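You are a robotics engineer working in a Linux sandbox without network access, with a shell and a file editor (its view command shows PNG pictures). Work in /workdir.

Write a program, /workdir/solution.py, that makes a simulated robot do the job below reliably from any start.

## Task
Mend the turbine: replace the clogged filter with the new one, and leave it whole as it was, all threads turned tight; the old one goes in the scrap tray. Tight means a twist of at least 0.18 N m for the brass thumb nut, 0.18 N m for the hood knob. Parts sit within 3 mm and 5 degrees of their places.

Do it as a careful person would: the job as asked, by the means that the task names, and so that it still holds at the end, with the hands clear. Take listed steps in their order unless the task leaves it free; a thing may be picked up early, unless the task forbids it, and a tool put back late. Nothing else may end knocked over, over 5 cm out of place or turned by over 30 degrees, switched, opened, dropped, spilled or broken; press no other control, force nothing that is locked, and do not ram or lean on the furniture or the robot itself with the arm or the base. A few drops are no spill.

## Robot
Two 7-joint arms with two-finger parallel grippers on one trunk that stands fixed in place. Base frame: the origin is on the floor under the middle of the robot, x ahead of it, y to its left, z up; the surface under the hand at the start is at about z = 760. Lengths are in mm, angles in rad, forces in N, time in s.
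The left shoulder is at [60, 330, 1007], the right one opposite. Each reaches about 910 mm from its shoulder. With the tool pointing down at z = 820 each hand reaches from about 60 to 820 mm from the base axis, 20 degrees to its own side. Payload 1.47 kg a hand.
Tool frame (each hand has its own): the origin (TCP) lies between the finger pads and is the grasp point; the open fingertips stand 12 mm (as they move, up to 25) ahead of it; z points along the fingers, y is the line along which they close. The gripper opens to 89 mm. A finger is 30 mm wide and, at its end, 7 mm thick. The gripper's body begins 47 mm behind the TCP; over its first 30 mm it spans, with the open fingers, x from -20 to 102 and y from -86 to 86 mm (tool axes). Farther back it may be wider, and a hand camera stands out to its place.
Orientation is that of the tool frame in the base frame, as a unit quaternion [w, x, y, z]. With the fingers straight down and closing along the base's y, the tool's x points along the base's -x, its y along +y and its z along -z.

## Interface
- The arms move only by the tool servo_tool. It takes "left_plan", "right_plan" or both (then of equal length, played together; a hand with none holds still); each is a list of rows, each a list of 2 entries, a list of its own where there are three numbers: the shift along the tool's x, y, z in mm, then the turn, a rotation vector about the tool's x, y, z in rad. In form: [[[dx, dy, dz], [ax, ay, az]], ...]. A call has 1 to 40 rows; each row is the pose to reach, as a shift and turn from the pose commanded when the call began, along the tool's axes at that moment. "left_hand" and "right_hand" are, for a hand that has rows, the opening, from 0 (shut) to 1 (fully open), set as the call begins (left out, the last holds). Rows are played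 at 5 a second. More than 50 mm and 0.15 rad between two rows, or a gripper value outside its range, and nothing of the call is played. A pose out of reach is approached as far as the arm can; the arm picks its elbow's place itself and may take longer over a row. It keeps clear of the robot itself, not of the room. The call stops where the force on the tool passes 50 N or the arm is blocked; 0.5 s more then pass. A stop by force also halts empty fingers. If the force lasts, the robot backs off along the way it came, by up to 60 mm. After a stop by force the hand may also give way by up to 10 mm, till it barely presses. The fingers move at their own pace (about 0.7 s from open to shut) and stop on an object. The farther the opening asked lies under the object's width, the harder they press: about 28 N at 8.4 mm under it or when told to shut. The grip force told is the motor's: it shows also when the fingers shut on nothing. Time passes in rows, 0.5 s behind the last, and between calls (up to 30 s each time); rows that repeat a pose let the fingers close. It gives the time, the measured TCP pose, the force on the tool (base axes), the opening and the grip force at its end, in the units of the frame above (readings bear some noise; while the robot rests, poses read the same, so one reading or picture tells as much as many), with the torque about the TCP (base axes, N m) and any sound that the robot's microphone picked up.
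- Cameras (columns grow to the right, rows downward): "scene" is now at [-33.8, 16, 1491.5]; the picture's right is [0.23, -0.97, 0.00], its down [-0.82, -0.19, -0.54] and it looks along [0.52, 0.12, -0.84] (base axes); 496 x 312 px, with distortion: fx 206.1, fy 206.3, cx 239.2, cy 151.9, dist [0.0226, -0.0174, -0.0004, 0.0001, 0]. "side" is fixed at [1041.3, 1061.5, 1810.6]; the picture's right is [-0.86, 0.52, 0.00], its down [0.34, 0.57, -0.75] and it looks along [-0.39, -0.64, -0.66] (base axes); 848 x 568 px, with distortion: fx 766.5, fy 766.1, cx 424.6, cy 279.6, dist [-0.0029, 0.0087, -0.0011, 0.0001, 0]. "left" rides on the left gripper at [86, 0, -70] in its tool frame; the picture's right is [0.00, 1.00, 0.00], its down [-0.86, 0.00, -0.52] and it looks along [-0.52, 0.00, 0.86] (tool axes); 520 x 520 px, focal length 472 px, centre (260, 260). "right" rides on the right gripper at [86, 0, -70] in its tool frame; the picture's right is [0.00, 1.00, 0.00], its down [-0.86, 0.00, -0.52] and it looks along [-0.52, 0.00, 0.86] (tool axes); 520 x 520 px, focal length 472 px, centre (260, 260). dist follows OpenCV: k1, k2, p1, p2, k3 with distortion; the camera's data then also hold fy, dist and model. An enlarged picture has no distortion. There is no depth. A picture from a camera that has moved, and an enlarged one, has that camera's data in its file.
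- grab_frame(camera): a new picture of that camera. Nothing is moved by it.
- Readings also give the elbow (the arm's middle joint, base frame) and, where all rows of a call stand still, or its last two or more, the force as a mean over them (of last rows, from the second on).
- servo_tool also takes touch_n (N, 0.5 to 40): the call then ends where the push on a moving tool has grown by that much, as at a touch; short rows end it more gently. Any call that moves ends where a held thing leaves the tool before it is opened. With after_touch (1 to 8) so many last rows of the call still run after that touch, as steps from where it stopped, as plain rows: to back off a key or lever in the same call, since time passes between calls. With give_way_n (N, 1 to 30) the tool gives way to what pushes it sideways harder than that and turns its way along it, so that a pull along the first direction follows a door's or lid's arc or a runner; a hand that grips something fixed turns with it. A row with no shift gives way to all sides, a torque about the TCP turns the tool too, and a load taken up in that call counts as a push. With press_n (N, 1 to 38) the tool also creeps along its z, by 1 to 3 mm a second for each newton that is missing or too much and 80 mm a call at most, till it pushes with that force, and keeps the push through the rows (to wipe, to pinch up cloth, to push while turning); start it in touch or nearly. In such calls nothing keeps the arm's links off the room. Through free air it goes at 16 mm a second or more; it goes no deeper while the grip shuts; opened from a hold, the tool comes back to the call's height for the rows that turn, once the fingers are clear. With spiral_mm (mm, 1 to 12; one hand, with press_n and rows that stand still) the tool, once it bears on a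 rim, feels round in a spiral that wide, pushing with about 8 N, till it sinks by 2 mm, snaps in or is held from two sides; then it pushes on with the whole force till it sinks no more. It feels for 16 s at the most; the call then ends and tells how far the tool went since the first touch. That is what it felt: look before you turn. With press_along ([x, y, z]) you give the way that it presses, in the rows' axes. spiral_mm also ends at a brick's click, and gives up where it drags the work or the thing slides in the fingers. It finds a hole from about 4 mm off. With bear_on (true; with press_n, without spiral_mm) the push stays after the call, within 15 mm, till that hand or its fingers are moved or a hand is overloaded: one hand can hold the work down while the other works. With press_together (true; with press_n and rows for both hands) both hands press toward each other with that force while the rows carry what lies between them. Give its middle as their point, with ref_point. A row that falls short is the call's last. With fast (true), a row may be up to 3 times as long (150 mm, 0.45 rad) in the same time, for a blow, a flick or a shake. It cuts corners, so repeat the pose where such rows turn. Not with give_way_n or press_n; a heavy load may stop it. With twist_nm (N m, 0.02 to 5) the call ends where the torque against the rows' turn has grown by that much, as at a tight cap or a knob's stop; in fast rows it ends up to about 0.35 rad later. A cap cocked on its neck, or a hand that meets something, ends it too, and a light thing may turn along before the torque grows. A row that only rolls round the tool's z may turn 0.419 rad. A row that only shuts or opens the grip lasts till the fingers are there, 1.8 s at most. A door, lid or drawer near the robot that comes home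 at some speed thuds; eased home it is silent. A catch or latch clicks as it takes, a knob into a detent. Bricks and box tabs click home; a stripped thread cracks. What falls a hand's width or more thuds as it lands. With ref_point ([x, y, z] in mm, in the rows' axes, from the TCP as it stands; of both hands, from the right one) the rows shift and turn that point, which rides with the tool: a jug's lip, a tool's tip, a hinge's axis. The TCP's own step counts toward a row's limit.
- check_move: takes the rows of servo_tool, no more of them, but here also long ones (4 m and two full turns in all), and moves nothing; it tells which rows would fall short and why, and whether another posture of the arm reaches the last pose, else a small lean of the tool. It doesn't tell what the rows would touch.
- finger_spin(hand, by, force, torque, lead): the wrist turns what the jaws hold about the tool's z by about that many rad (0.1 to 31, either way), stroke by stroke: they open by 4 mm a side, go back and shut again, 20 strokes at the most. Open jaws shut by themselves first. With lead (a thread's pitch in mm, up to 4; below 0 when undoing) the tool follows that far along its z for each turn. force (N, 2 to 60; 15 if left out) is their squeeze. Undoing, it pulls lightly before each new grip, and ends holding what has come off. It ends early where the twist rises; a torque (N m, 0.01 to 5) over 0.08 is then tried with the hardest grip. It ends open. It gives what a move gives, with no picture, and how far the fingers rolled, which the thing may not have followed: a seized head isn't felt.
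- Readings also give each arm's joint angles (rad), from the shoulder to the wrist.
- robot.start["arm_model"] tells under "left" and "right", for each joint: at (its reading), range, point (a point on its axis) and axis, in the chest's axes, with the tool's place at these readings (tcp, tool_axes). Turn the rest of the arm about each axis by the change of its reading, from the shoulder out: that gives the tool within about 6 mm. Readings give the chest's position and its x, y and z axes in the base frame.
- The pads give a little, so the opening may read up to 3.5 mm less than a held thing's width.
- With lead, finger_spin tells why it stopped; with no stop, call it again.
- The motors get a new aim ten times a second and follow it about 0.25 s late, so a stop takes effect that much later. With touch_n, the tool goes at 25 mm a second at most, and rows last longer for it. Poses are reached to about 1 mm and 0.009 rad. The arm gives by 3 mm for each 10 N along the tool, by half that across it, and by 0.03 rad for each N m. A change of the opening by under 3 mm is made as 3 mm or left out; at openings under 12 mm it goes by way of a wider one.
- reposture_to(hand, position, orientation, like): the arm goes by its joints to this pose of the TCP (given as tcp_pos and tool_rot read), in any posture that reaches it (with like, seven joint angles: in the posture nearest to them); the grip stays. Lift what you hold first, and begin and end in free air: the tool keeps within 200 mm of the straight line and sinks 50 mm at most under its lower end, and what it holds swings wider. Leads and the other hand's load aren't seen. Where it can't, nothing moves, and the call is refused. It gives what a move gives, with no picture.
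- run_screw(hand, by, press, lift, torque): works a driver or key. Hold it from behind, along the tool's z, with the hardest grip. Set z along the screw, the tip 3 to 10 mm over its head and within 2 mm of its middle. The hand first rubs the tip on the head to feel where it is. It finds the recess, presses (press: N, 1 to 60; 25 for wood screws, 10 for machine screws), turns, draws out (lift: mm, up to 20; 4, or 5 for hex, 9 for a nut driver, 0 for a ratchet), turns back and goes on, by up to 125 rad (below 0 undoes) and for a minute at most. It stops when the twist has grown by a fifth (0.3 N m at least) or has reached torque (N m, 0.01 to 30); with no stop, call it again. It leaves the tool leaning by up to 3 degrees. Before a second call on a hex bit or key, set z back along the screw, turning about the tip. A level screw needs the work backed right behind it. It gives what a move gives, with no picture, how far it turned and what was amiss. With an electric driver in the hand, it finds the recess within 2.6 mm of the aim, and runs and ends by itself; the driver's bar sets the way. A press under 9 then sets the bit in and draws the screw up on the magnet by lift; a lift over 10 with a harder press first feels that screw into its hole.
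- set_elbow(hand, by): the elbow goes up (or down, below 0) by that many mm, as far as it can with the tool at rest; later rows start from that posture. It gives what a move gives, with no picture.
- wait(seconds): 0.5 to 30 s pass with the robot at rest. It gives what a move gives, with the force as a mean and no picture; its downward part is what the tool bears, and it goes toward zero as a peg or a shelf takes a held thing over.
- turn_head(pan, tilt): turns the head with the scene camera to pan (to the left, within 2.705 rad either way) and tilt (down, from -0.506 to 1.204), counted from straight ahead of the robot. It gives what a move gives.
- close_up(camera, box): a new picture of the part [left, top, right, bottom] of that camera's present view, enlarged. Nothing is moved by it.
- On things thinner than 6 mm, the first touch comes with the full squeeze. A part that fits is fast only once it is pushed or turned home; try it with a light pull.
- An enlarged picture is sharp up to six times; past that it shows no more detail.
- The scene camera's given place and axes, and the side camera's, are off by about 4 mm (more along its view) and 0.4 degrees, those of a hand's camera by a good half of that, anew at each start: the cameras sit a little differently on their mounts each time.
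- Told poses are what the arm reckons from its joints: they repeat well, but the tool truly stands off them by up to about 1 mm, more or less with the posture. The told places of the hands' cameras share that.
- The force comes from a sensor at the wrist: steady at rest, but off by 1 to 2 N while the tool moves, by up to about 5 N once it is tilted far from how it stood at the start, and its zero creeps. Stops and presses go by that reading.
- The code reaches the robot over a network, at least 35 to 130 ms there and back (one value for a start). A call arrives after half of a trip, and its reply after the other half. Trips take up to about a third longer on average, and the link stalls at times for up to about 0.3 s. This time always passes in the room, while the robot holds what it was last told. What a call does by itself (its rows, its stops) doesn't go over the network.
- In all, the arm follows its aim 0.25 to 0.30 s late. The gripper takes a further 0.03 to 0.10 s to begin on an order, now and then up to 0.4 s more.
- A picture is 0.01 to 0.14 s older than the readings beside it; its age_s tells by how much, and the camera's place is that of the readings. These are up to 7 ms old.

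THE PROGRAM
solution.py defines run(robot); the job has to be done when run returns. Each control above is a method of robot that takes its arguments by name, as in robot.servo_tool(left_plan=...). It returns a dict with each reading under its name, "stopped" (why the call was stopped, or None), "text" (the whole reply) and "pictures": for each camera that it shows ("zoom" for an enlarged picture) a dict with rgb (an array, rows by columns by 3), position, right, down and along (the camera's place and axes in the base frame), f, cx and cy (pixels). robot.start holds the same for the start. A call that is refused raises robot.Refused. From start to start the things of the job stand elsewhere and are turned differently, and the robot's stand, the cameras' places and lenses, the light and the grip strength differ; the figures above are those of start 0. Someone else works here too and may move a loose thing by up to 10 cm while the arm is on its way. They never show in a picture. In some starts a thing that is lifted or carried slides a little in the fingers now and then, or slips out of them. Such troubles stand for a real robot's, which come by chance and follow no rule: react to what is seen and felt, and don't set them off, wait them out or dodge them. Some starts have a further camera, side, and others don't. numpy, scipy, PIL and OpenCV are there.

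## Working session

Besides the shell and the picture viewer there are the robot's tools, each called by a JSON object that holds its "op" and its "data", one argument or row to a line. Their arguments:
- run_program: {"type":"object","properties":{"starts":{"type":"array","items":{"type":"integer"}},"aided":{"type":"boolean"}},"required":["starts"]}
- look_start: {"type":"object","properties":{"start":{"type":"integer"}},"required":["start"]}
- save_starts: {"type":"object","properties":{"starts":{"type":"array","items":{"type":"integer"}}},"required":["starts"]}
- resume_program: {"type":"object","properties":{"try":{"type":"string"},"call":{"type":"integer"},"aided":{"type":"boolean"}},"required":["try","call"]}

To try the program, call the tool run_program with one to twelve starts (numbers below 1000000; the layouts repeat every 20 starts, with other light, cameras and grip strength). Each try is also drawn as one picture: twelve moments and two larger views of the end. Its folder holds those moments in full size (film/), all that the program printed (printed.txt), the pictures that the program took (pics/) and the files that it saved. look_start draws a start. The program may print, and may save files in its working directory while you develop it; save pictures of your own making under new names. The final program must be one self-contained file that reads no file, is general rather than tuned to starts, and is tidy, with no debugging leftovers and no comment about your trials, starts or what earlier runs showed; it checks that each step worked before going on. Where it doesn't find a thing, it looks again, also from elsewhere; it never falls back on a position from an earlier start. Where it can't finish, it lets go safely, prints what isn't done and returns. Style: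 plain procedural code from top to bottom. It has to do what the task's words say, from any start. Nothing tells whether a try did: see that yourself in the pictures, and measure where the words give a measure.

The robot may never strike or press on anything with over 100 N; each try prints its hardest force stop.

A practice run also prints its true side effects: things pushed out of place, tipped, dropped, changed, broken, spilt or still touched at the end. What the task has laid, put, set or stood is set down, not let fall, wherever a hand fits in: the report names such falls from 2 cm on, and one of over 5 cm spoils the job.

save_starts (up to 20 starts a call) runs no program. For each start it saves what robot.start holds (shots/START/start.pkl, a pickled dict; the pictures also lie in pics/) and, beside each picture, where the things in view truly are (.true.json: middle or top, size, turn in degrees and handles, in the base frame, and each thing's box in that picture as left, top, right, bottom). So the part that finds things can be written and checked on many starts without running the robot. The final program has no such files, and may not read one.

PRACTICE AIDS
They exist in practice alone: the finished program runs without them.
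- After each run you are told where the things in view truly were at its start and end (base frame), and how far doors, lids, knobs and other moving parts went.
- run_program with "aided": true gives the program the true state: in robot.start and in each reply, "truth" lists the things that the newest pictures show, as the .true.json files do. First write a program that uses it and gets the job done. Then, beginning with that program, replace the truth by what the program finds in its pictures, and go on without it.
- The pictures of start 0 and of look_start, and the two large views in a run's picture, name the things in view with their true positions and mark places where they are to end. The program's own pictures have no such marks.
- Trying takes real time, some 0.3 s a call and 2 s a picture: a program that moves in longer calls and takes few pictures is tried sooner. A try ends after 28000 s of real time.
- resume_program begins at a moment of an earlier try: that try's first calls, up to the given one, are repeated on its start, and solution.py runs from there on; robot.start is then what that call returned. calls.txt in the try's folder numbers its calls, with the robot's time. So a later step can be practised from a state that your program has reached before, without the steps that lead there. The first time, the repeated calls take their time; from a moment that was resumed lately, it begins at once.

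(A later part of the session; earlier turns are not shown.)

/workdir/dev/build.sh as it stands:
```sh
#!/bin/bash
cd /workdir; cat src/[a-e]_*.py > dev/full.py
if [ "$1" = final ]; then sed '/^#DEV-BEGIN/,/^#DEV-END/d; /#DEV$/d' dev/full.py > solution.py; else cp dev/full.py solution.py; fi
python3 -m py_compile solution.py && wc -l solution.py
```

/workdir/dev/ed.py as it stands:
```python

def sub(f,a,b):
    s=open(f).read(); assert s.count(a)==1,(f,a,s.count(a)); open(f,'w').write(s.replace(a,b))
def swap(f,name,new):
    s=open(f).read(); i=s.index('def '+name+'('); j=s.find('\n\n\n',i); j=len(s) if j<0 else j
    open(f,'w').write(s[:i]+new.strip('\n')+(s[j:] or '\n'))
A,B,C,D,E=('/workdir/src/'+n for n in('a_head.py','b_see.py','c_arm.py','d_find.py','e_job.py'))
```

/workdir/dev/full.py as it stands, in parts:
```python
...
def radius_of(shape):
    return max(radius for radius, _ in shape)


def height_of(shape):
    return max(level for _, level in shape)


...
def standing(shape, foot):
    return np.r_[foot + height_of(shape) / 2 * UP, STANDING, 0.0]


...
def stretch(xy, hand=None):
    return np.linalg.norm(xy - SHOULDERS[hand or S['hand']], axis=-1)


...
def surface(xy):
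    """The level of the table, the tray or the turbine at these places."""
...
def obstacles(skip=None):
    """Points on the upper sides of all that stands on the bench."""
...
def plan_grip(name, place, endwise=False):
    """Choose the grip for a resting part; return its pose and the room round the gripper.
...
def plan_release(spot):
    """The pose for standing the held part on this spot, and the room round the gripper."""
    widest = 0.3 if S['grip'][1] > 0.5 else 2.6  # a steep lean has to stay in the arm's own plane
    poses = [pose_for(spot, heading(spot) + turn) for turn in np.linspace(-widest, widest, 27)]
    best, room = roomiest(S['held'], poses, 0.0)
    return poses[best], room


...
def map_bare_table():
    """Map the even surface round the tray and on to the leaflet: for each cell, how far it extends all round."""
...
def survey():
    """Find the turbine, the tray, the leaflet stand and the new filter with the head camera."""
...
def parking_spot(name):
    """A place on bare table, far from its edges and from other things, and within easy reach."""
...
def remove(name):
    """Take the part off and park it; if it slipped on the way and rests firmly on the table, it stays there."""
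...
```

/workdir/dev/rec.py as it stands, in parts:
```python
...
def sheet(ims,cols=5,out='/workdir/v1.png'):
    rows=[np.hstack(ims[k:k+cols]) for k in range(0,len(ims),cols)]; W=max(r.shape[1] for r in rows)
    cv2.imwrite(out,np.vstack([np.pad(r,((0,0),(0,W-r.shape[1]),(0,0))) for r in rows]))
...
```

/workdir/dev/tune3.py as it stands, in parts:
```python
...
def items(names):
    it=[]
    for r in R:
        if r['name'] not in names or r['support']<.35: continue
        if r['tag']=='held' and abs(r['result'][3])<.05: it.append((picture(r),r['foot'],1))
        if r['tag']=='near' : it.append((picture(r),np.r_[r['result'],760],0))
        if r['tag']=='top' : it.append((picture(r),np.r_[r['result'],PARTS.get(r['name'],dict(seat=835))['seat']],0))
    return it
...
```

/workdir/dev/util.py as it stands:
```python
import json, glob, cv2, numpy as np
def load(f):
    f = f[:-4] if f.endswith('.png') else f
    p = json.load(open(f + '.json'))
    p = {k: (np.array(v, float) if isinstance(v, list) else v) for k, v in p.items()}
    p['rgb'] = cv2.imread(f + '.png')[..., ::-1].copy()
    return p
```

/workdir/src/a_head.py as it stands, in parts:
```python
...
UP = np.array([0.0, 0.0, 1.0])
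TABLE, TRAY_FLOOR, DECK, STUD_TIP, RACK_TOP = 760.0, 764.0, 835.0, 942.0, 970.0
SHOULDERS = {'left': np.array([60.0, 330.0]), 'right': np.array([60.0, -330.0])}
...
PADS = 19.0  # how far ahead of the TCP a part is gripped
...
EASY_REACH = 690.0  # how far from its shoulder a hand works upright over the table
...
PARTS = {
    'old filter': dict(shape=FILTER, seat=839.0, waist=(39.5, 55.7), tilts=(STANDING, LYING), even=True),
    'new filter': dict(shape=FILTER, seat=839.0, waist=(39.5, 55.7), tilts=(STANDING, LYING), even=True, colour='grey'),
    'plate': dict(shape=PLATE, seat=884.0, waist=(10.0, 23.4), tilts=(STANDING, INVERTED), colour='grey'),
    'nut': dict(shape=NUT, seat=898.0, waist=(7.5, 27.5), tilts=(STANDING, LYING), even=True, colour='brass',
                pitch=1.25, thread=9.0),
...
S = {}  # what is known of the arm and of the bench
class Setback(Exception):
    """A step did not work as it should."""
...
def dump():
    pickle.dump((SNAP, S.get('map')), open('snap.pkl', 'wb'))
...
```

View /workdir/runs/067_start224/film.png

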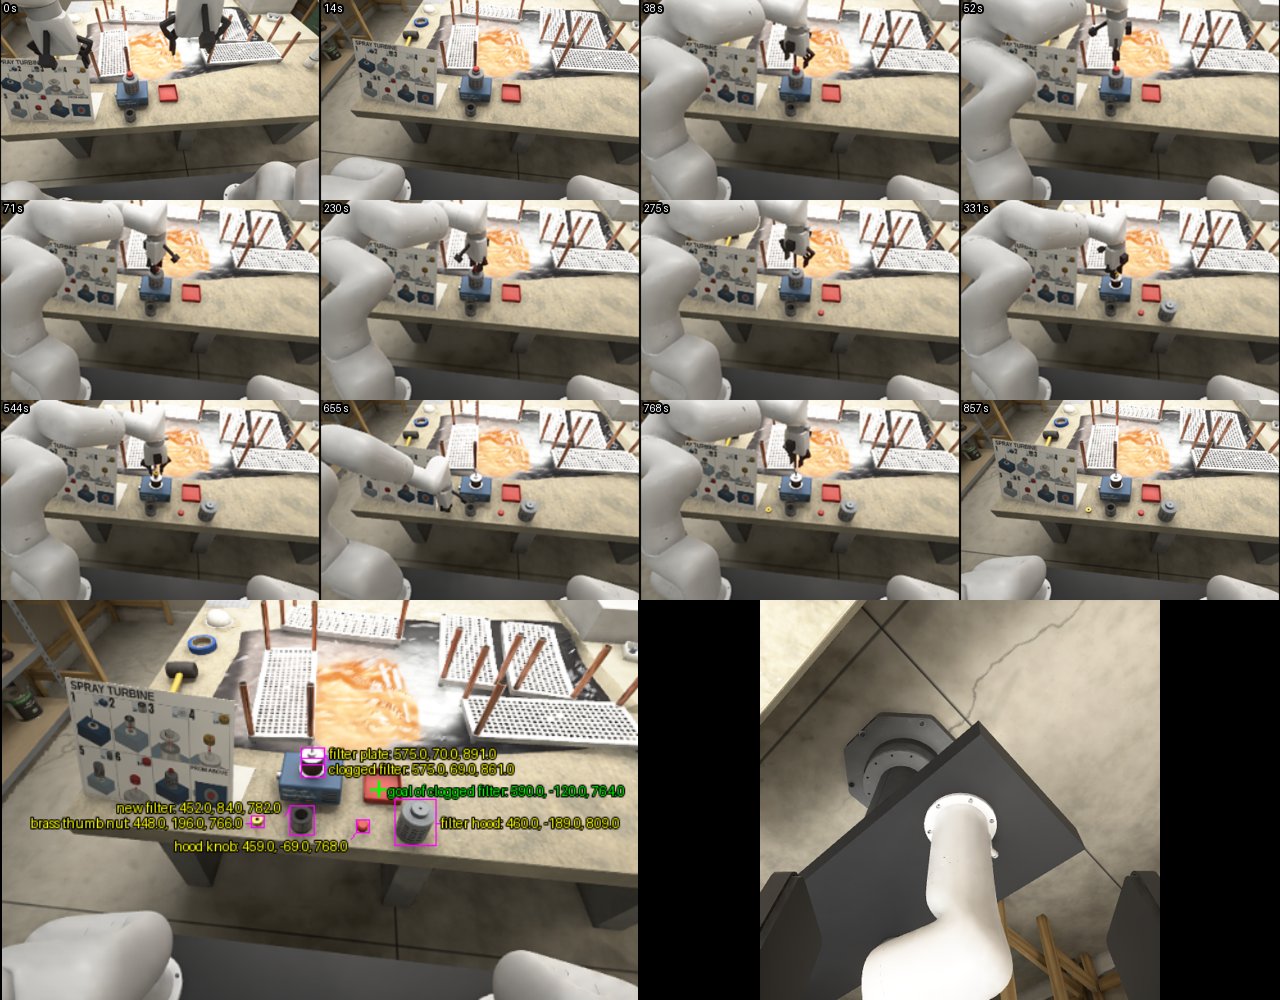

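```bash
cd /workdir; ls runs/067_start224/pics | grep png | head -16 | tr '\n' ' '; cat dev/parksim.py; cat dev/rec.py | head -40; ls -d runs/*_start* | awk -F start '$2%20==4 || $2%20==18' | tr '\n' ' '
```

```text
000_left.png 000_right.png 000_scene.png 000_side.png 006_scene.png 007_zoom.png 008_zoom.png 009_zoom.png 010_zoom.png 011_zoom.png 012_zoom.png 016_left.png 018_zoom.png 021_zoom.png 023_zoom.png 026_zoom.png from rec import *
full.note=lambda *a: None
ims=[]; seen=set()
for run in sorted(glob.glob('/workdir/runs/'+sys.argv[1]),reverse=True):
    lay=int(run.split('start')[1])%20
    if lay in seen and lay not in(4,18) or not os.path.exists(run+'/snap.pkl'): continue
    R=records(run)
    if not R or R[0]['tag']!='case' or R[0]['call']>30: continue
    seen.add(lay); F=files(run); c=max(k for k in F if k<R[0]['call']); restore(run,R[0]['call']-1)
    full.head_picture=lambda pts: load(F[c])
    map_bare_table(); out=[]
    for n in ('knob','hood','nut','plate'):
        part=PARTS[n]; level,S['width']=part['waist']; S['held']=n; S['stack'].remove(n)
        S['grip']=((PADS+level-height_of(part['shape'])/2)*UP,0.0)
        try: spot=parking_spot(n)
        except Setback as e: out.append('FAIL '+n); break
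        out.append('%s %s r%.0f'%(n,spot[:2].astype(int),plan_release(spot)[1])); S['loose'][n]=standing(part['shape'],spot)
    S['held']=None
    out.append('| rooms '+' '.join('%.0f/%.2f'%(plan_grip(n,S['loose'][n])[1],S['grip'][1]) for n in S['loose']))
    print(run[-11:],lay,S['hand'][0],*out)
    im=np.zeros((440,1000,3),np.uint8); P=lambda xy:(int(450-xy[1]),int(720-xy[0]))
    for x,y,e in S['map']: cv2.circle(im,P((x,y)),5,(int(min(e,80)*3),)*3,-1)
    for p in obstacles(): cv2.circle(im,P(p),2,(0,120,255),-1)
    cv2.circle(im,P(SHOULDERS[S['hand']]),690,(255,100,0),2); cv2.putText(im,str(lay),(5,40),0,1.3,(0,255,0),2)
    ims.append(cv2.resize(im,None,fx=.42,fy=.42,interpolation=cv2.INTER_AREA))
sheet(ims,4)
import sys, os, glob, pickle
sys.path.insert(0,'/workdir/dev')
cwd=os.getcwd(); os.chdir('/tmp')
from full import *
import full
os.chdir(cwd)
from util import load
def files(run):
    calls=[int(l.split()[0]) for l in open(run+'/calls.txt') if l.split()[-1] in('grab_frame','close_up')]
    fs=sorted((f for f in glob.glob(run+'/pics/*.png') if not os.path.basename(f).startswith('000_')),key=lambda f:int(os.path.basename(f).split('_')[0]))
    return dict(zip(calls[len(calls)-len(fs):],fs))
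def records(run):
    F=files(run); R=pickle.load(open(run+'/records.pkl','rb'))
    for r in R: r['file']=F.get(r['call']); r['run']=run
    return R
def picture(r):
    p=load(r['file']); p['call']=r['call']
    return with_mount(p,r['mount']) if r.get('head') is None else dict(p,position=p['position']+np.r_[r['head'],0])
def restore(run,call):
    snap,m=pickle.load(open(run+'/snap.pkl','rb')); S.clear(); S.update(snap[call],map=m,reading=dict(clock=0)); S.setdefault('worker',S.get('hand')); S.setdefault('blocked',[])
def place_outline(name,x,pic):
    sh=PARTS[name]['shape']; a=axis_of(x); return turned_outline(sh,(x[:3]-a*height_of(sh)/2)[None],a,pic['position'])
def outline_of(r,pic):
    n=r['name']; x=np.array(r['result'])
    if n in('case','tray'): return straight_outline(CASE_EDGES if n=='case' else TRAY_EDGES,x[None])
    shape=STUD_END if n=='tip' else PARTS[n]['shape']
    if r['tag']=='held': return turned_outline(shape,r['foot'][None],r['axis'],pic['position'])
    if len(x)==5: return place_outline(n,x,pic)
    return turned_outline(shape,x[None],UP,pic['position'])
def overlay(pic,outline,size=400,text=''):
    k=size/pic['rgb'].shape[0]
    im=cv2.resize(pic['rgb'],None,fx=k,fy=k,interpolation=cv2.INTER_AREA if k<1 else cv2.INTER_CUBIC)
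    if outline is not None:
        for u,v in (project(pic,outline[0][0][outline[2][0]])+.5)*k-.5: cv2.circle(im,(int(u*16),int(v*16)),18,(0,255,0),-1,cv2.LINE_AA,4)
    cv2.putText(im,text,(3,14),0,.45,(255,0,255),1,cv2.LINE_AA)
    return im[...,::-1]
def sheet(ims,cols=5,out='/workdir/v1.png'):
    rows=[np.hstack(ims[k:k+cols]) for k in range(0,len(ims),cols)]; W=max(r.shape[1] for r in rows)
    cv2.imwrite(out,np.vstack([np.pad(r,((0,0),(0,W-r.shape[1]),(0,0))) for r in rows]))
if __name__=='__main__':
runs/013_start44 runs/014_start58 runs/015_start44 runs/016_start44 runs/019_start44 runs/020_start44 runs/021_start44 runs/022_start44 runs/025_start44 runs/025_start58 runs/036_start64 runs/036_start78 runs/037_start64 runs/037_start84 runs/037_start98 runs/039_start64 runs/039_start84 runs/039_start98 runs/040_start104 runs/041_start104 runs/042_start104 runs/043_start104 runs/044_start118 runs/048_start124 runs/048_start138 runs/053_start5018 runs/054_start164 runs/054_start178 runs/055_start184 runs/055_start198 runs/059_start204 runs/063_start5084 runs/065_start5084 runs/065_start5098 runs/066_start218 runs/067_start224 
```

```bash
cd /workdir; dev/build.sh final >/dev/null; cat > dev/parksim2.py <<'EOF'
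from rec import *
import re
full.note=lambda *a: None
def surveyed(run):
    cache='/tmp/surv_'+os.path.basename(run)+'.pkl'
    fs=sorted(f for f in glob.glob(run+'/pics/0[01]?_zoom.png'))[:6]
    if len(fs)<6 or not fs[5].endswith('012_zoom.png'): return False
    S.clear(); S.update(loose={},stack=['old filter','plate','nut','hood','knob'],blocked=[],held=None)
    pics=[load(f) for f in fs]
    if os.path.exists(cache): S.update(pickle.load(open(cache,'rb'))); full.head_picture=lambda pts: pics[5]; map_bare_table()
    else:
        it=iter(pics); full.head_picture=lambda pts: next(it); full.turn_head=lambda *a: None
        survey(); pickle.dump(S,open(cache,'wb'))
    S['worker']=S['hand']='right' if stretch(S['stud'],'right')<max(635,stretch(S['stud'],'left')) else 'left'
    return pics[5]
def simulate(show=True):
    out=[]
    for n in ('knob','hood','nut','plate'):
        part=PARTS[n]; level,S['width']=part['waist']; S['held']=n; S['stack'].remove(n)
        S['grip']=((PADS+level-height_of(part['shape'])/2)*UP,0.0)
        try: spot=full.parking_spot(n)
        except Setback as e: out.append('FAIL '+n); break
        out.append('%s %s r%.0f'%(n,spot[:2].astype(int),plan_release(spot)[1])); S['loose'][n]=standing(part['shape'],spot)
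    S['held']=None
    out.append('| rooms '+' '.join('%.0f/%.2f'%(plan_grip(n,S['loose'][n])[1],S['grip'][1]) for n in S['loose']))
    return out
def drawn(text,k=.6):
    im=np.zeros((440,1000,3),np.uint8); P=lambda xy:(int(450-xy[1]),int(720-xy[0]))
    for x,y,e in S['map']: cv2.circle(im,P((x,y)),5,(int(min(e,80)*3),)*3 if e<40 else (0,int(min(e,80)*3),0),-1)
    for p in obstacles(): cv2.circle(im,P(p),2,(0,120,255),-1)
    cv2.circle(im,P(SHOULDERS[S['hand']]),690,(255,100,0),2); cv2.putText(im,text,(5,40),0,1.3,(0,255,0),2)
    return cv2.resize(im,None,fx=k,fy=k,interpolation=cv2.INTER_AREA)
if __name__=='__main__':
    ims=[]
    for pat in sys.argv[1:]:
      for run in sorted(glob.glob('/workdir/runs/'+pat)):
        if not surveyed(run): continue
        print(os.path.basename(run),S['hand'][0],'edge',round(S['edge']),*simulate()); ims.append(drawn(run[-9:]))
    sheet(ims[:12],3)
EOF
cd dev; python3 parksim2.py 067_start224 059_start204 063_start5084 055_start184 054_start164 066_start218 065_start5098 055_start198 054_start178
```

```text
067_start224 l edge 408 knob [468 -77] r28 hood [468 186] r26 nut [ 468 -173] r28 plate [ 456 -233] r28 | rooms 14/0.00 28/0.00 26/0.00 18/0.00 28/0.00
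059_start204 l edge 399 knob [459 -44] r25 hood [ 459 -164] r64 nut [447 195] r19 plate [447   3] r8 | rooms 28/0.00 6/0.00 64/0.00 19/0.00 8/0.00
063_start5084 l edge 409 knob [461 -41] r27 hood [ 461 -161] r65 nut [449 198] r17 plate [449   6] r8 | rooms 29/0.00 6/0.00 65/0.00 17/0.00 8/0.00
055_start184 l edge 402 knob [453 -73] r27 hood [ 465 -217] r20 nut [441 190] r16 plate [441 -13] r14 | rooms 31/0.00 18/0.00 20/0.00 16/0.00 14/0.00
054_start164 l edge 403 knob [458 -50] r27 hood [470 201] r25 nut [ 458 -146] r28 plate [ 458 -230] r31 | rooms 16/0.00 27/0.00 25/0.00 28/0.00 31/0.00
066_start218 l edge 406 knob [461 -11] r26 hood [ 485 -191] r28 nut [449  85] r27 plate [449 -95] r23 | rooms 31/0.00 26/0.00 28/0.00 27/0.00 23/0.00
065_start5098 l edge 404 knob [463  -3] r28 hood [ 463 -123] r71 nut [451 116] r21 plate [ 475 -219] r21 | rooms 30/0.00 26/0.00 71/0.00 21/0.00 21/0.00
055_start198 l edge 401 knob [456   2] r27 hood [ 456 -117] r71 nut [444 122] r20 plate [ 468 -225] r26 | rooms 31/0.00 26/0.00 71/0.00 20/0.00 26/0.00
054_start178 l edge 404 knob [459   4] r27 hood [ 459 -115] r71 nut [447 100] r30 plate [ 483 -211] r22 | rooms 30/0.00 25/0.00 71/0.00 30/0.00 22/0.00
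```

View /workdir/v1.png

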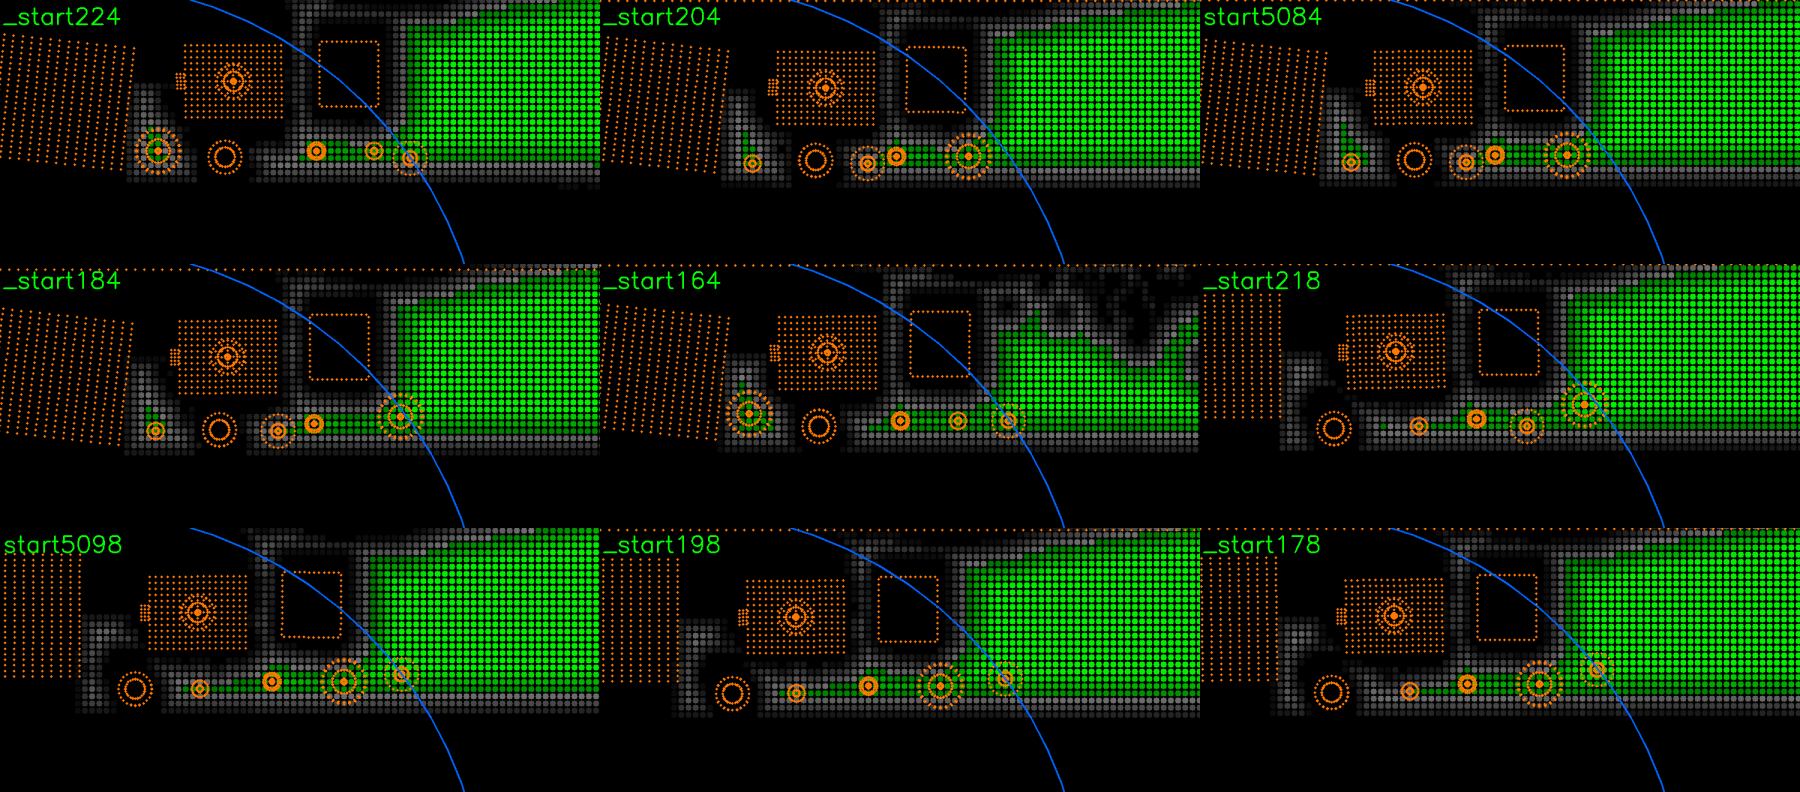

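```bash
cd /workdir/dev; nproc; cat > parkmc.py <<'EOF'
from parksim2 import *
import copy, multiprocessing as mp
def variant(K,stages,R=55):
    def parking_spot(name):
        shape = PARTS[name]['shape']
        radius, may_tip = radius_of(shape), abs(S['grip'][1]) > 0.5
        spots, extent = S['map'][:, :2], S['map'][:, 2]
        reach = np.maximum(stretch(spots), stretch(spots, S['worker']))
        gaps = np.where((surface(spots) == TABLE) & (reach < EASY_REACH), 60.0, 0.0)
        for other, place in S['loose'].items():
            gaps = np.minimum(gaps, np.linalg.norm(spots - place[:2], axis=1) - radius - radius_of(PARTS[other]['shape']))
        merit = np.minimum(extent, 85) + 1.5 * gaps - 0.08 * np.linalg.norm(spots - S['stud'], axis=1)
        if K:
            roomy = spots[(gaps > 15) & (extent > 40)]
            if len(roomy): merit -= K*cKDTree(roomy).query_ball_point(spots, radius + R, return_length=True)/len(roomy)
        ranking = np.argsort(0.3 * np.maximum(reach - 600, 0) - merit)
        for margin,least_room in stages:
            for best in ranking[((gaps > least_room)&(extent>radius+margin))[ranking]][:300]:
                if plan_release(np.r_[spots[best], TABLE])[1] > least_room:
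                    return np.r_[spots[best], TABLE]
        raise Setback('')
    return parking_spot
V={'now':variant(0,[(12,15),(12,5)]),'relax':variant(0,[(12,15),(0,15),(0,5),(-8,5)]),'waste100':variant(100,[(12,15),(0,15),(0,5),(-8,5)]),'waste200':variant(200,[(12,15),(0,15),(0,5),(-8,5)])}
runs=['067_start224','059_start204','063_start5084','055_start184','054_start164','066_start218','065_start5098','055_start198','054_start178']
def job(a):
    run,target,seed=a; surveyed('/workdir/runs/'+run); rng=np.random.default_rng(seed)
    shift=(np.array(target)-S['stud'] if target else np.array([0.,-4]))+rng.uniform(-7,7,2)
    for p in (S['tray'],S['leaflet'],S['map'],S['loose']['new filter'],S['stud']): p[...,:2]+=shift
    S['racks']+=shift[0]; S['map'][:,2]-=rng.uniform(0,4)
    S['worker']=S['hand']='right' if stretch(S['stud'],'right')<max(635,stretch(S['stud'],'left')) else 'left'
    base=copy.deepcopy(dict(S)); res={}
    for k,f in V.items():
        S.update(copy.deepcopy(base)); full.parking_spot=f; out=simulate()
        res[k]=-1 if 'FAIL' in out[-2] else min(float(x.split('/')[0]) for x in out[-1].split()[2:])
    return res
if __name__=='__main__':
  with mp.Pool() as pool:
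    for target in (None,(625,20),(625,70),(625,120),(575,20)):
        R=pool.map(job,[(r,target,s) for r in runs for s in range(6 if target is None else 2)])
        print(target,{k:'fail %d, <8 %d, <14 %d of %d'%(sum(r[k]<0 for r in R),sum(r[k]<8 for r in R),sum(r[k]<14 for r in R),len(R)) for k in V},flush=True)
EOF
OMP_NUM_THREADS=1 OPENBLAS_NUM_THREADS=1 timeout 570 python3 parkmc.py
```

```text
2
None {'now': 'fail 5, <8 21, <14 25 of 54', 'relax': 'fail 0, <8 13, <14 15 of 54', 'waste100': 'fail 0, <8 0, <14 11 of 54', 'waste200': 'fail 0, <8 0, <14 3 of 54'}
(625, 20) {'now': 'fail 3, <8 17, <14 17 of 18', 'relax': 'fail 0, <8 8, <14 16 of 18', 'waste100': 'fail 5, <8 8, <14 12 of 18', 'waste200': 'fail 4, <8 6, <14 10 of 18'}
(625, 70) {'now': 'fail 0, <8 15, <14 17 of 18', 'relax': 'fail 0, <8 5, <14 17 of 18', 'waste100': 'fail 1, <8 6, <14 12 of 18', 'waste200': 'fail 0, <8 1, <14 5 of 18'}
(625, 120) {'now': 'fail 2, <8 14, <14 17 of 18', 'relax': 'fail 0, <8 5, <14 12 of 18', 'waste100': 'fail 0, <8 0, <14 0 of 18', 'waste200': 'fail 0, <8 0, <14 1 of 18'}
(575, 20) {'now': 'fail 0, <8 0, <14 0 of 18', 'relax': 'fail 0, <8 0, <14 0 of 18', 'waste100': 'fail 0, <8 0, <14 0 of 18', 'waste200': 'fail 0, <8 0, <14 1 of 18'}
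```

```bash
cd /workdir/dev; python3 - <<'EOF'
s=open('parkmc.py').read()
a=s.index("V={"); b=s.index("runs=[")
s=s[:a]+"ST=[(12,15),(0,15),(0,5),(-8,5)]\nV={'w200':variant(200,ST),'w300':variant(300,ST),'w200R40':variant(200,ST,40),'w300R70':variant(300,ST,70),'w200s':variant(200,[(12,15),(-5,15),(-5,5)])}\n"+s[b:]
s=s.replace("res[k]=-1 if 'FAIL' in out[-2] else","if 'FAIL' in out[-2] and k=='w200': print(out)\n        res[k]=-1 if 'FAIL' in out[-2] else").replace("(None,(625,20),(625,70),(625,120),(575,20))","(None,(625,20),(625,70))").replace("6 if target","4 if target")
open('parkmc.py','w').write(s)
EOF
OMP_NUM_THREADS=1 OPENBLAS_NUM_THREADS=1 timeout 570 python3 parkmc.py
```

```text
None {'w200': 'fail 0, <8 0, <14 2 of 36', 'w300': 'fail 0, <8 0, <14 4 of 36', 'w200R40': 'fail 0, <8 0, <14 0 of 36', 'w300R70': 'fail 0, <8 0, <14 4 of 36', 'w200s': 'fail 0, <8 2, <14 2 of 36'}
(625, 20) {'w200': 'fail 4, <8 6, <14 10 of 18', 'w300': 'fail 2, <8 3, <14 9 of 18', 'w200R40': 'fail 2, <8 4, <14 11 of 18', 'w300R70': 'fail 5, <8 7, <14 10 of 18', 'w200s': 'fail 6, <8 7, <14 10 of 18'}
(625, 70) {'w200': 'fail 0, <8 1, <14 5 of 18', 'w300': 'fail 0, <8 1, <14 6 of 18', 'w200R40': 'fail 0, <8 0, <14 4 of 18', 'w300R70': 'fail 1, <8 4, <14 6 of 18', 'w200s': 'fail 1, <8 1, <14 4 of 18'}
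['knob [499 148] r20', 'hood [511 -91] r31', 'nut [ 499 -199] r25', 'FAIL plate', '| rooms 22/0.00 20/0.00 31/0.00 25/0.00']
['knob [500 146] r19', 'hood [512 -93] r32', 'nut [ 512 -189] r18', 'FAIL plate', '| rooms 21/0.00 19/0.00 32/0.00 18/0.00']
['knob [499 144] r17', 'hood [511 -95] r34', 'nut [ 511 -191] r18', 'FAIL plate', '| rooms 23/0.00 17/0.00 34/0.00 18/0.00']
['knob [501 138] r19', 'hood [ 513 -101] r31', 'nut [ 489 -209] r26', 'FAIL plate', '| rooms 21/0.00 19/0.00 31/0.00 26/0.00']
```

```bash
cd /workdir/dev; python3 - <<'EOF'
s=open('parkmc.py').read()
a=s.index("V={"); b=s.index("runs=[")
s=s[:a]+"V={'w200R40':variant(200,ST,40),'w300R40':variant(300,ST,40),'w400R40':variant(400,ST,40),'w300R25':variant(300,ST,25),'w300R40b':variant(300,[(12,15),(0,15),(-8,5)],40)}\n"+s[b:]
open('parkmc.py','w').write(s)
EOF
OMP_NUM_THREADS=1 OPENBLAS_NUM_THREADS=1 timeout 570 python3 parkmc.py
```

```text
None {'w200R40': 'fail 0, <8 0, <14 0 of 36', 'w300R40': 'fail 0, <8 0, <14 6 of 36', 'w400R40': 'fail 0, <8 0, <14 12 of 36', 'w300R25': 'fail 0, <8 0, <14 18 of 36', 'w300R40b': 'fail 0, <8 0, <14 6 of 36'}
(625, 20) {'w200R40': 'fail 2, <8 4, <14 11 of 18', 'w300R40': 'fail 2, <8 3, <14 8 of 18', 'w400R40': 'fail 2, <8 3, <14 8 of 18', 'w300R25': 'fail 0, <8 1, <14 7 of 18', 'w300R40b': 'fail 2, <8 2, <14 7 of 18'}
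(625, 70) {'w200R40': 'fail 0, <8 0, <14 4 of 18', 'w300R40': 'fail 0, <8 0, <14 7 of 18', 'w400R40': 'fail 0, <8 0, <14 8 of 18', 'w300R25': 'fail 0, <8 0, <14 9 of 18', 'w300R40b': 'fail 0, <8 1, <14 7 of 18'}
```

```bash
cd /workdir/dev; python3 - <<'EOF'
from ed import *
swap(E,'parking_spot','''
def parking_spot(name):
    """A place on bare table within easy reach, far from edges and other things, that leaves room for more parts."""
    shape = PARTS[name]['shape']
    radius, may_tip = radius_of(shape), abs(S['grip'][1]) > 0.5
    spots, extent = S['map'][:, :2], S['map'][:, 2]
    reach = np.maximum(stretch(spots), stretch(spots, S['worker']))
    gaps = np.where((extent > 26) & (surface(spots) == TABLE) & (reach < EASY_REACH), 60.0, 0.0)
    gaps *= 1 + may_tip * height_of(shape) / 120
    for other, place in S['loose'].items():
        gaps = np.minimum(gaps, np.linalg.norm(spots - place[:2], axis=1) - radius - radius_of(PARTS[other]['shape']))
    roomy = spots[(gaps > 15) & (extent > 40)]
    used_up = cKDTree(roomy).query_ball_point(spots, radius + 40, return_length=True) / max(len(roomy), 1)
    cramp = np.maximum(490 - stretch(spots), 0) * (S['grip'][1] > 0.5)  # a steep lean folds the arm up
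    merit = np.minimum(extent, 85) + 1.5 * gaps - 0.08 * np.linalg.norm(spots - S['stud'], axis=1)
    ranking = np.argsort(0.3 * np.maximum(reach - 600, 0) + 0.7 * cramp + 200 * used_up - merit)
    for least_extent, least_room in ((radius + 12, 15), (0, 15), (0, 5)):
        for best in ranking[((extent > least_extent) & (gaps > least_room))[ranking]][:300]:
            if plan_release(np.r_[spots[best], TABLE])[1] > least_room:
                return np.r_[spots[best], TABLE]
    raise Setback('there is no free place for the %s' % name)
''')
s=open('parkmc.py').read()
a=s.index("V={"); b=s.index("runs=[")
s=s[:a]+"V={'src':full.parking_spot}\n"+s[b:]
s=s.replace("4 if target","12 if target").replace("(None,(625,20),(625,70))","(None,(625,20),(625,70),(625,120),(575,20))")
open('parkmc.py','w').write(s)
EOF
cd ..; dev/build.sh final; cd dev; python3 -c "
from scipy.spatial import cKDTree; import numpy as np
print(cKDTree(np.zeros((0,2))).query_ball_point(np.ones((3,2)),5,return_length=True))"; OMP_NUM_THREADS=1 OPENBLAS_NUM_THREADS=1 timeout 300 python3 parkmc.py; python3 parksim2.py 067_start224 059_start204 066_start218 '066_start21[2-7]' '066_start22*' '067_start22[5-9]' '067_start23[01]' | cut -c1-200
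```

```text
1389 solution.py
[0 0 0]
None {'src': 'fail 0, <8 0, <14 7 of 108'}
(625, 20) {'src': 'fail 5, <8 7, <14 12 of 18'}
(625, 70) {'src': 'fail 0, <8 0, <14 4 of 18'}
(625, 120) {'src': 'fail 0, <8 0, <14 2 of 18'}
(575, 20) {'src': 'fail 0, <8 0, <14 0 of 18'}
067_start224 l edge 408 knob [444 -29] r28 hood [468 186] r26 nut [ 456 -233] r30 plate [480 -77] r19 | rooms 14/0.00 17/0.00 26/0.00 30/0.00 19/0.00
059_start204 l edge 399 knob [447 195] r19 hood [459 -44] r31 nut [ 435 -248] r30 plate [ 447 -152] r27 | rooms 22/0.00 19/0.00 31/0.00 30/0.00 27/0.00
066_start218 l edge 406 knob [437 121] r20 hood [461   1] r33 nut [ 545 -155] r25 plate [ 449 -239] r29 | rooms 31/0.00 20/0.00 33/0.00 25/0.00 29/0.00
066_start212 r edge 351 knob [ 562 -316] r32 hood [ 406 -100] r47 nut [ 466 -316] r49 plate [406 175] r16 | rooms 26/0.00 32/0.00 49/0.00 49/0.00 16/0.00
066_start213 r edge 309 knob [ 521 -267] r28 hood [365 -51] r46 nut [ 401 -255] r52 plate [353  80] r29 | rooms 8/-0.15 28/0.00 48/0.00 52/0.00 29/0.00
066_start214 r edge 348 knob [ 559 -366] r25 hood [ 403 -150] r51 nut [ 439 -354] r45 plate [ 499 -450] r46 | rooms 26/0.00 25/0.00 53/0.00 45/0.00 46/0.00
066_start215 r edge 457 knob [ 549 -405] r44 hood [ 513 -201] r48 nut [ 645 -417] r29 plate [501 -81] r22 | rooms 26/0.00 44/0.00 48/0.00 29/0.00 22/0.00
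066_start216 r edge 453 knob [ 649 -368] r34 hood [ 505 -152] r50 nut [ 553 -356] r41 plate [ 589 -452] r46 | rooms 28/0.00 34/0.00 50/0.00 38/0.00 46/0.00
066_start217 r edge 361 knob [ 452 -359] r45 hood [ 416 -155] r52 nut [ 548 -371] r28 plate [404 -23] r29 | rooms 13/-0.15 45/0.00 54/0.00 28/0.00 29/0.00
066_start220 r edge 245 knob [ 461 -265] r33 hood [305 -49] r48 nut [ 341 -253] r54 plate [293  82] r28 | rooms 10/-0.15 33/0.00 51/0.00 54/0.00 28/0.00
066_start221 r edge 349 knob [ 565 -271] r30 hood [409 -55] r47 nut [ 433 -247] r54 plate [ 433 -355] r54 | rooms 6/0.00 30/0.00 49/0.00 43/0.00 54/0.00
066_start222 r edge 359 knob [ 438 -252] r53 hood [414 -60] r47 nut [ 534 -276] r35 plate [ 594 -360] r19 | rooms 8/0.00 53/0.00 49/0.00 35/0.00 19/0.00
066_start223 r edge 399 knob [ 607 -411] r30 hood [ 451 -195] r50 nut [ 487 -399] r45 plate [451  56] r17 | rooms 25/0.00 30/0.00 50/0.00 45/0.00 17/0.00
067_start225 r edge 308 knob [ 515 -365] r38 hood [ 359 -149] r48 nut [ 419 -365] r50 plate [ 359 -281] r34 | rooms 31/0.00 38/0.00 50/0.00 42/0.00 34/0.00
067_start227 r edge 354 knob [409  40] r18 hood [ 409 -211] r51 nut [ 445 -415] r45 plate [ 565 -427] r32 | rooms 26/0.00 18/0.00 51/0.00 45/0.00 32/0.00
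067_start228 r edge 353 knob [ 565 -324] r34 hood [ 409 -108] r49 nut [ 445 -312] r47 plate [ 505 -408] r46 | rooms 26/0.00 34/0.00 51/0.00 47/0.00 46/0.00
067_start229 r edge 359 knob [ 442 -317] r53 hood [ 418 -125] r61 nut [ 538 -329] r37 plate [ 598 -413] r20 | rooms 29/0.00 53/0.00 63/0.00 37/0.00 20/0.00
067_start230 r edge 295 knob [ 507 -226] r37 hood [ 387 -214] r88 nut [351 -46] r28 plate [339 181] r27 | rooms 32/0.00 25/0.00 88/0.00 28/0.00 27/0.00
067_start231 r edge 408 knob [ 467 -154] r28 hood [ 491 -346] r83 nut [ 611 -370] r26 plate [ 491 -478] r32 | rooms 35/0.00 28/0.00 83/0.00 26/0.00 32/0.00
```

View /workdir/v1.png

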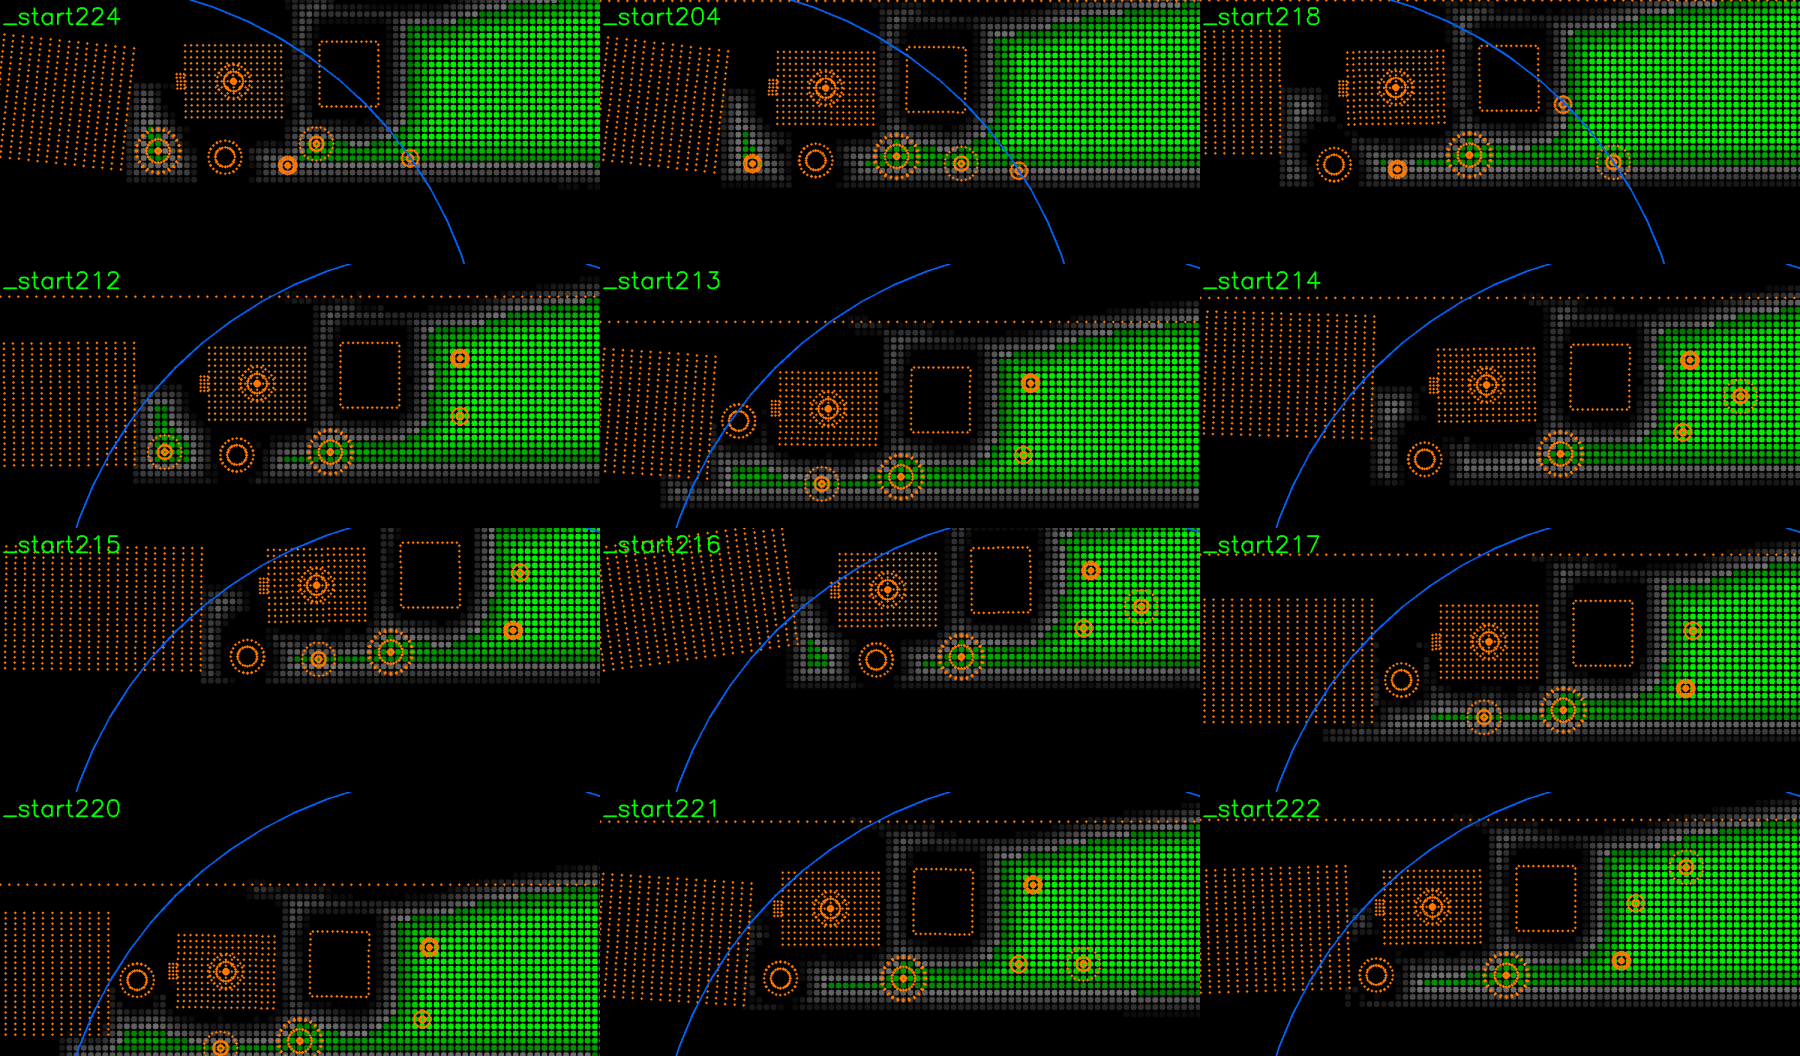

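```bash
cd /workdir; ls; ls dev src old; grep -n "def parking_spot" -A75 src/e_job.py
```

```text
__pycache__
dev
g_scene.png
old
pics
runs
shots
solution.py
src
start0
v1.png
v2.png
dev:
base.py
build.sh
e1.py
e2.py
e3.py
ed.py
evheld.py
full.py
hoodfit.py
mont.py
p_topple.py
parkmc.py
parksim.py
parksim2.py
probe.py
prof.py
rec.py
refit.py
resume.py
routes.py
see.py
show.sh
summ.py
sup.py
t1.py
t2.py
t3.py
t3b.py
t4.py
tune.py
tune2.py
tune3.py
tune4.py
util.py
vis.py

old:
final_058.py
final_066.py
src_023
src_024
src_025
src_037
src_039
src_053
src_058
src_063
src_065

src:
a_head.py
b_see.py
c_arm.py
d_find.py
e_job.py
19:def parking_spot(name):
20-    """A place on bare table within easy reach, far from edges and other things, that leaves room for more parts."""
21-    shape = PARTS[name]['shape']
22-    radius, may_tip = radius_of(shape), abs(S['grip'][1]) > 0.5
23-    spots, extent = S['map'][:, :2], S['map'][:, 2]
24-    reach = np.maximum(stretch(spots), stretch(spots, S['worker']))
25-    gaps = np.where((extent > 26) & (surface(spots) == TABLE) & (reach < EASY_REACH), 60.0, 0.0)
26-    gaps *= 1 + may_tip * height_of(shape) / 120
27-    for other, place in S['loose'].items():
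28-        gaps = np.minimum(gaps, np.linalg.norm(spots - place[:2], axis=1) - radius - radius_of(PARTS[other]['shape']))
29-    roomy = spots[(gaps > 15) & (extent > 40)]
30-    used_up = cKDTree(roomy).query_ball_point(spots, radius + 40, return_length=True) / max(len(roomy), 1)
31-    cramp = np.maximum(490 - stretch(spots), 0) * (S['grip'][1] > 0.5)  # a steep lean folds the arm up
32-    merit = np.minimum(extent, 85) + 1.5 * gaps - 0.08 * np.linalg.norm(spots - S['stud'], axis=1)
33-    ranking = np.argsort(0.3 * np.maximum(reach - 600, 0) + 0.7 * cramp + 200 * used_up - merit)
34-    for least_extent, least_room in ((radius + 12, 15), (0, 15), (0, 5)):
35-        for best in ranking[((extent > least_extent) & (gaps > least_room))[ranking]][:300]:
36-            if plan_release(np.r_[spots[best], TABLE])[1] > least_room:
37-                return np.r_[spots[best], TABLE]
38-    raise Setback('there is no free place for the %s' % name)
39-
40-
41-def set_down(spot):
42-    """Stand the held part on this spot, feeling for the surface."""
43-    name = S['held']
44-    pose = plan_release(spot)[0]
45-    carry(raised(pose, HOVER))
46-    gauge_held()
47-    pose = pose_for(spot, pose[3])
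48-    if move(np.r_[pose[:2], S['pose'][2], pose[3:]]):
49-        feel_to(pose[2] - min(15, lowest(pose, BODY) - spot[2] - 3))
50-    if np.linalg.norm((S['pose'] - pose)[:3]) > 12:
51-        S['blocked'].append(pose)
52-        S['map'][np.linalg.norm(S['map'][:, :2] - spot[:2], axis=1) < 60, 2] = 0
53-        raise Setback('the %s did not come to stand' % name)
54-    note('set down', name, spot, 'dz', S['pose'][2] - pose[2], 'tilt', held_place(pose)[3]) #DEV
55-    S['loose'][name] = held_place(S['pose'])
56-    let_go()
57-
58-
59-def within_grasp(name):
60-    return search(name) and plan_grip(name, S['loose'][name])[1] > 1.5
61-
62-
63-def grasp(name):
64-    pose = plan_grip(name, S['loose'][name])[0]
65-    note('grip pose', name, pose, S['grip'], 'room', plan_grip(name, S['loose'][name])[1]) #DEV
66-    set_fingers(S['width'] + 14)
67-    travel(raised(pose, 20))
68-    move(pose, step=3.0, touch_n=4.0)
69-    if np.linalg.norm((S['pose'] - pose)[:3]) > 4:
70-        S['blocked'].append(pose)
71-        raise Setback('the fingers did not get round the %s' % name)
72-    close_on(name)
73-    del S['loose'][name]
74-    move(raised(S['pose'], HOVER), step=10.0)
75-
76-
77-def pick_up(name):
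78-    """Take a part that rests on the bench; one that the working hand cannot get at is first moved by the other."""
79-    if not within_grasp(name):
80-        change_hand('left' if S['worker'] == 'right' else 'right')
81-        if not within_grasp(name):
82-            S['vain searches'] += 1
83-            raise Setback('neither hand can find and reach the %s' % name)
84-        grasp(name)
85-        set_down(parking_spot(name))
86-        change_hand(S['worker'])
87-        if not within_grasp(name):
88-            raise Setback('the %s is still out of reach' % name)
89-    grasp(name)
90-
91-
92-def comes_up():
93-    """Pull lightly on the held part; True if it follows, else the pull is taken off again."""
94-    start, level = S['pose'], measured()[2]
```

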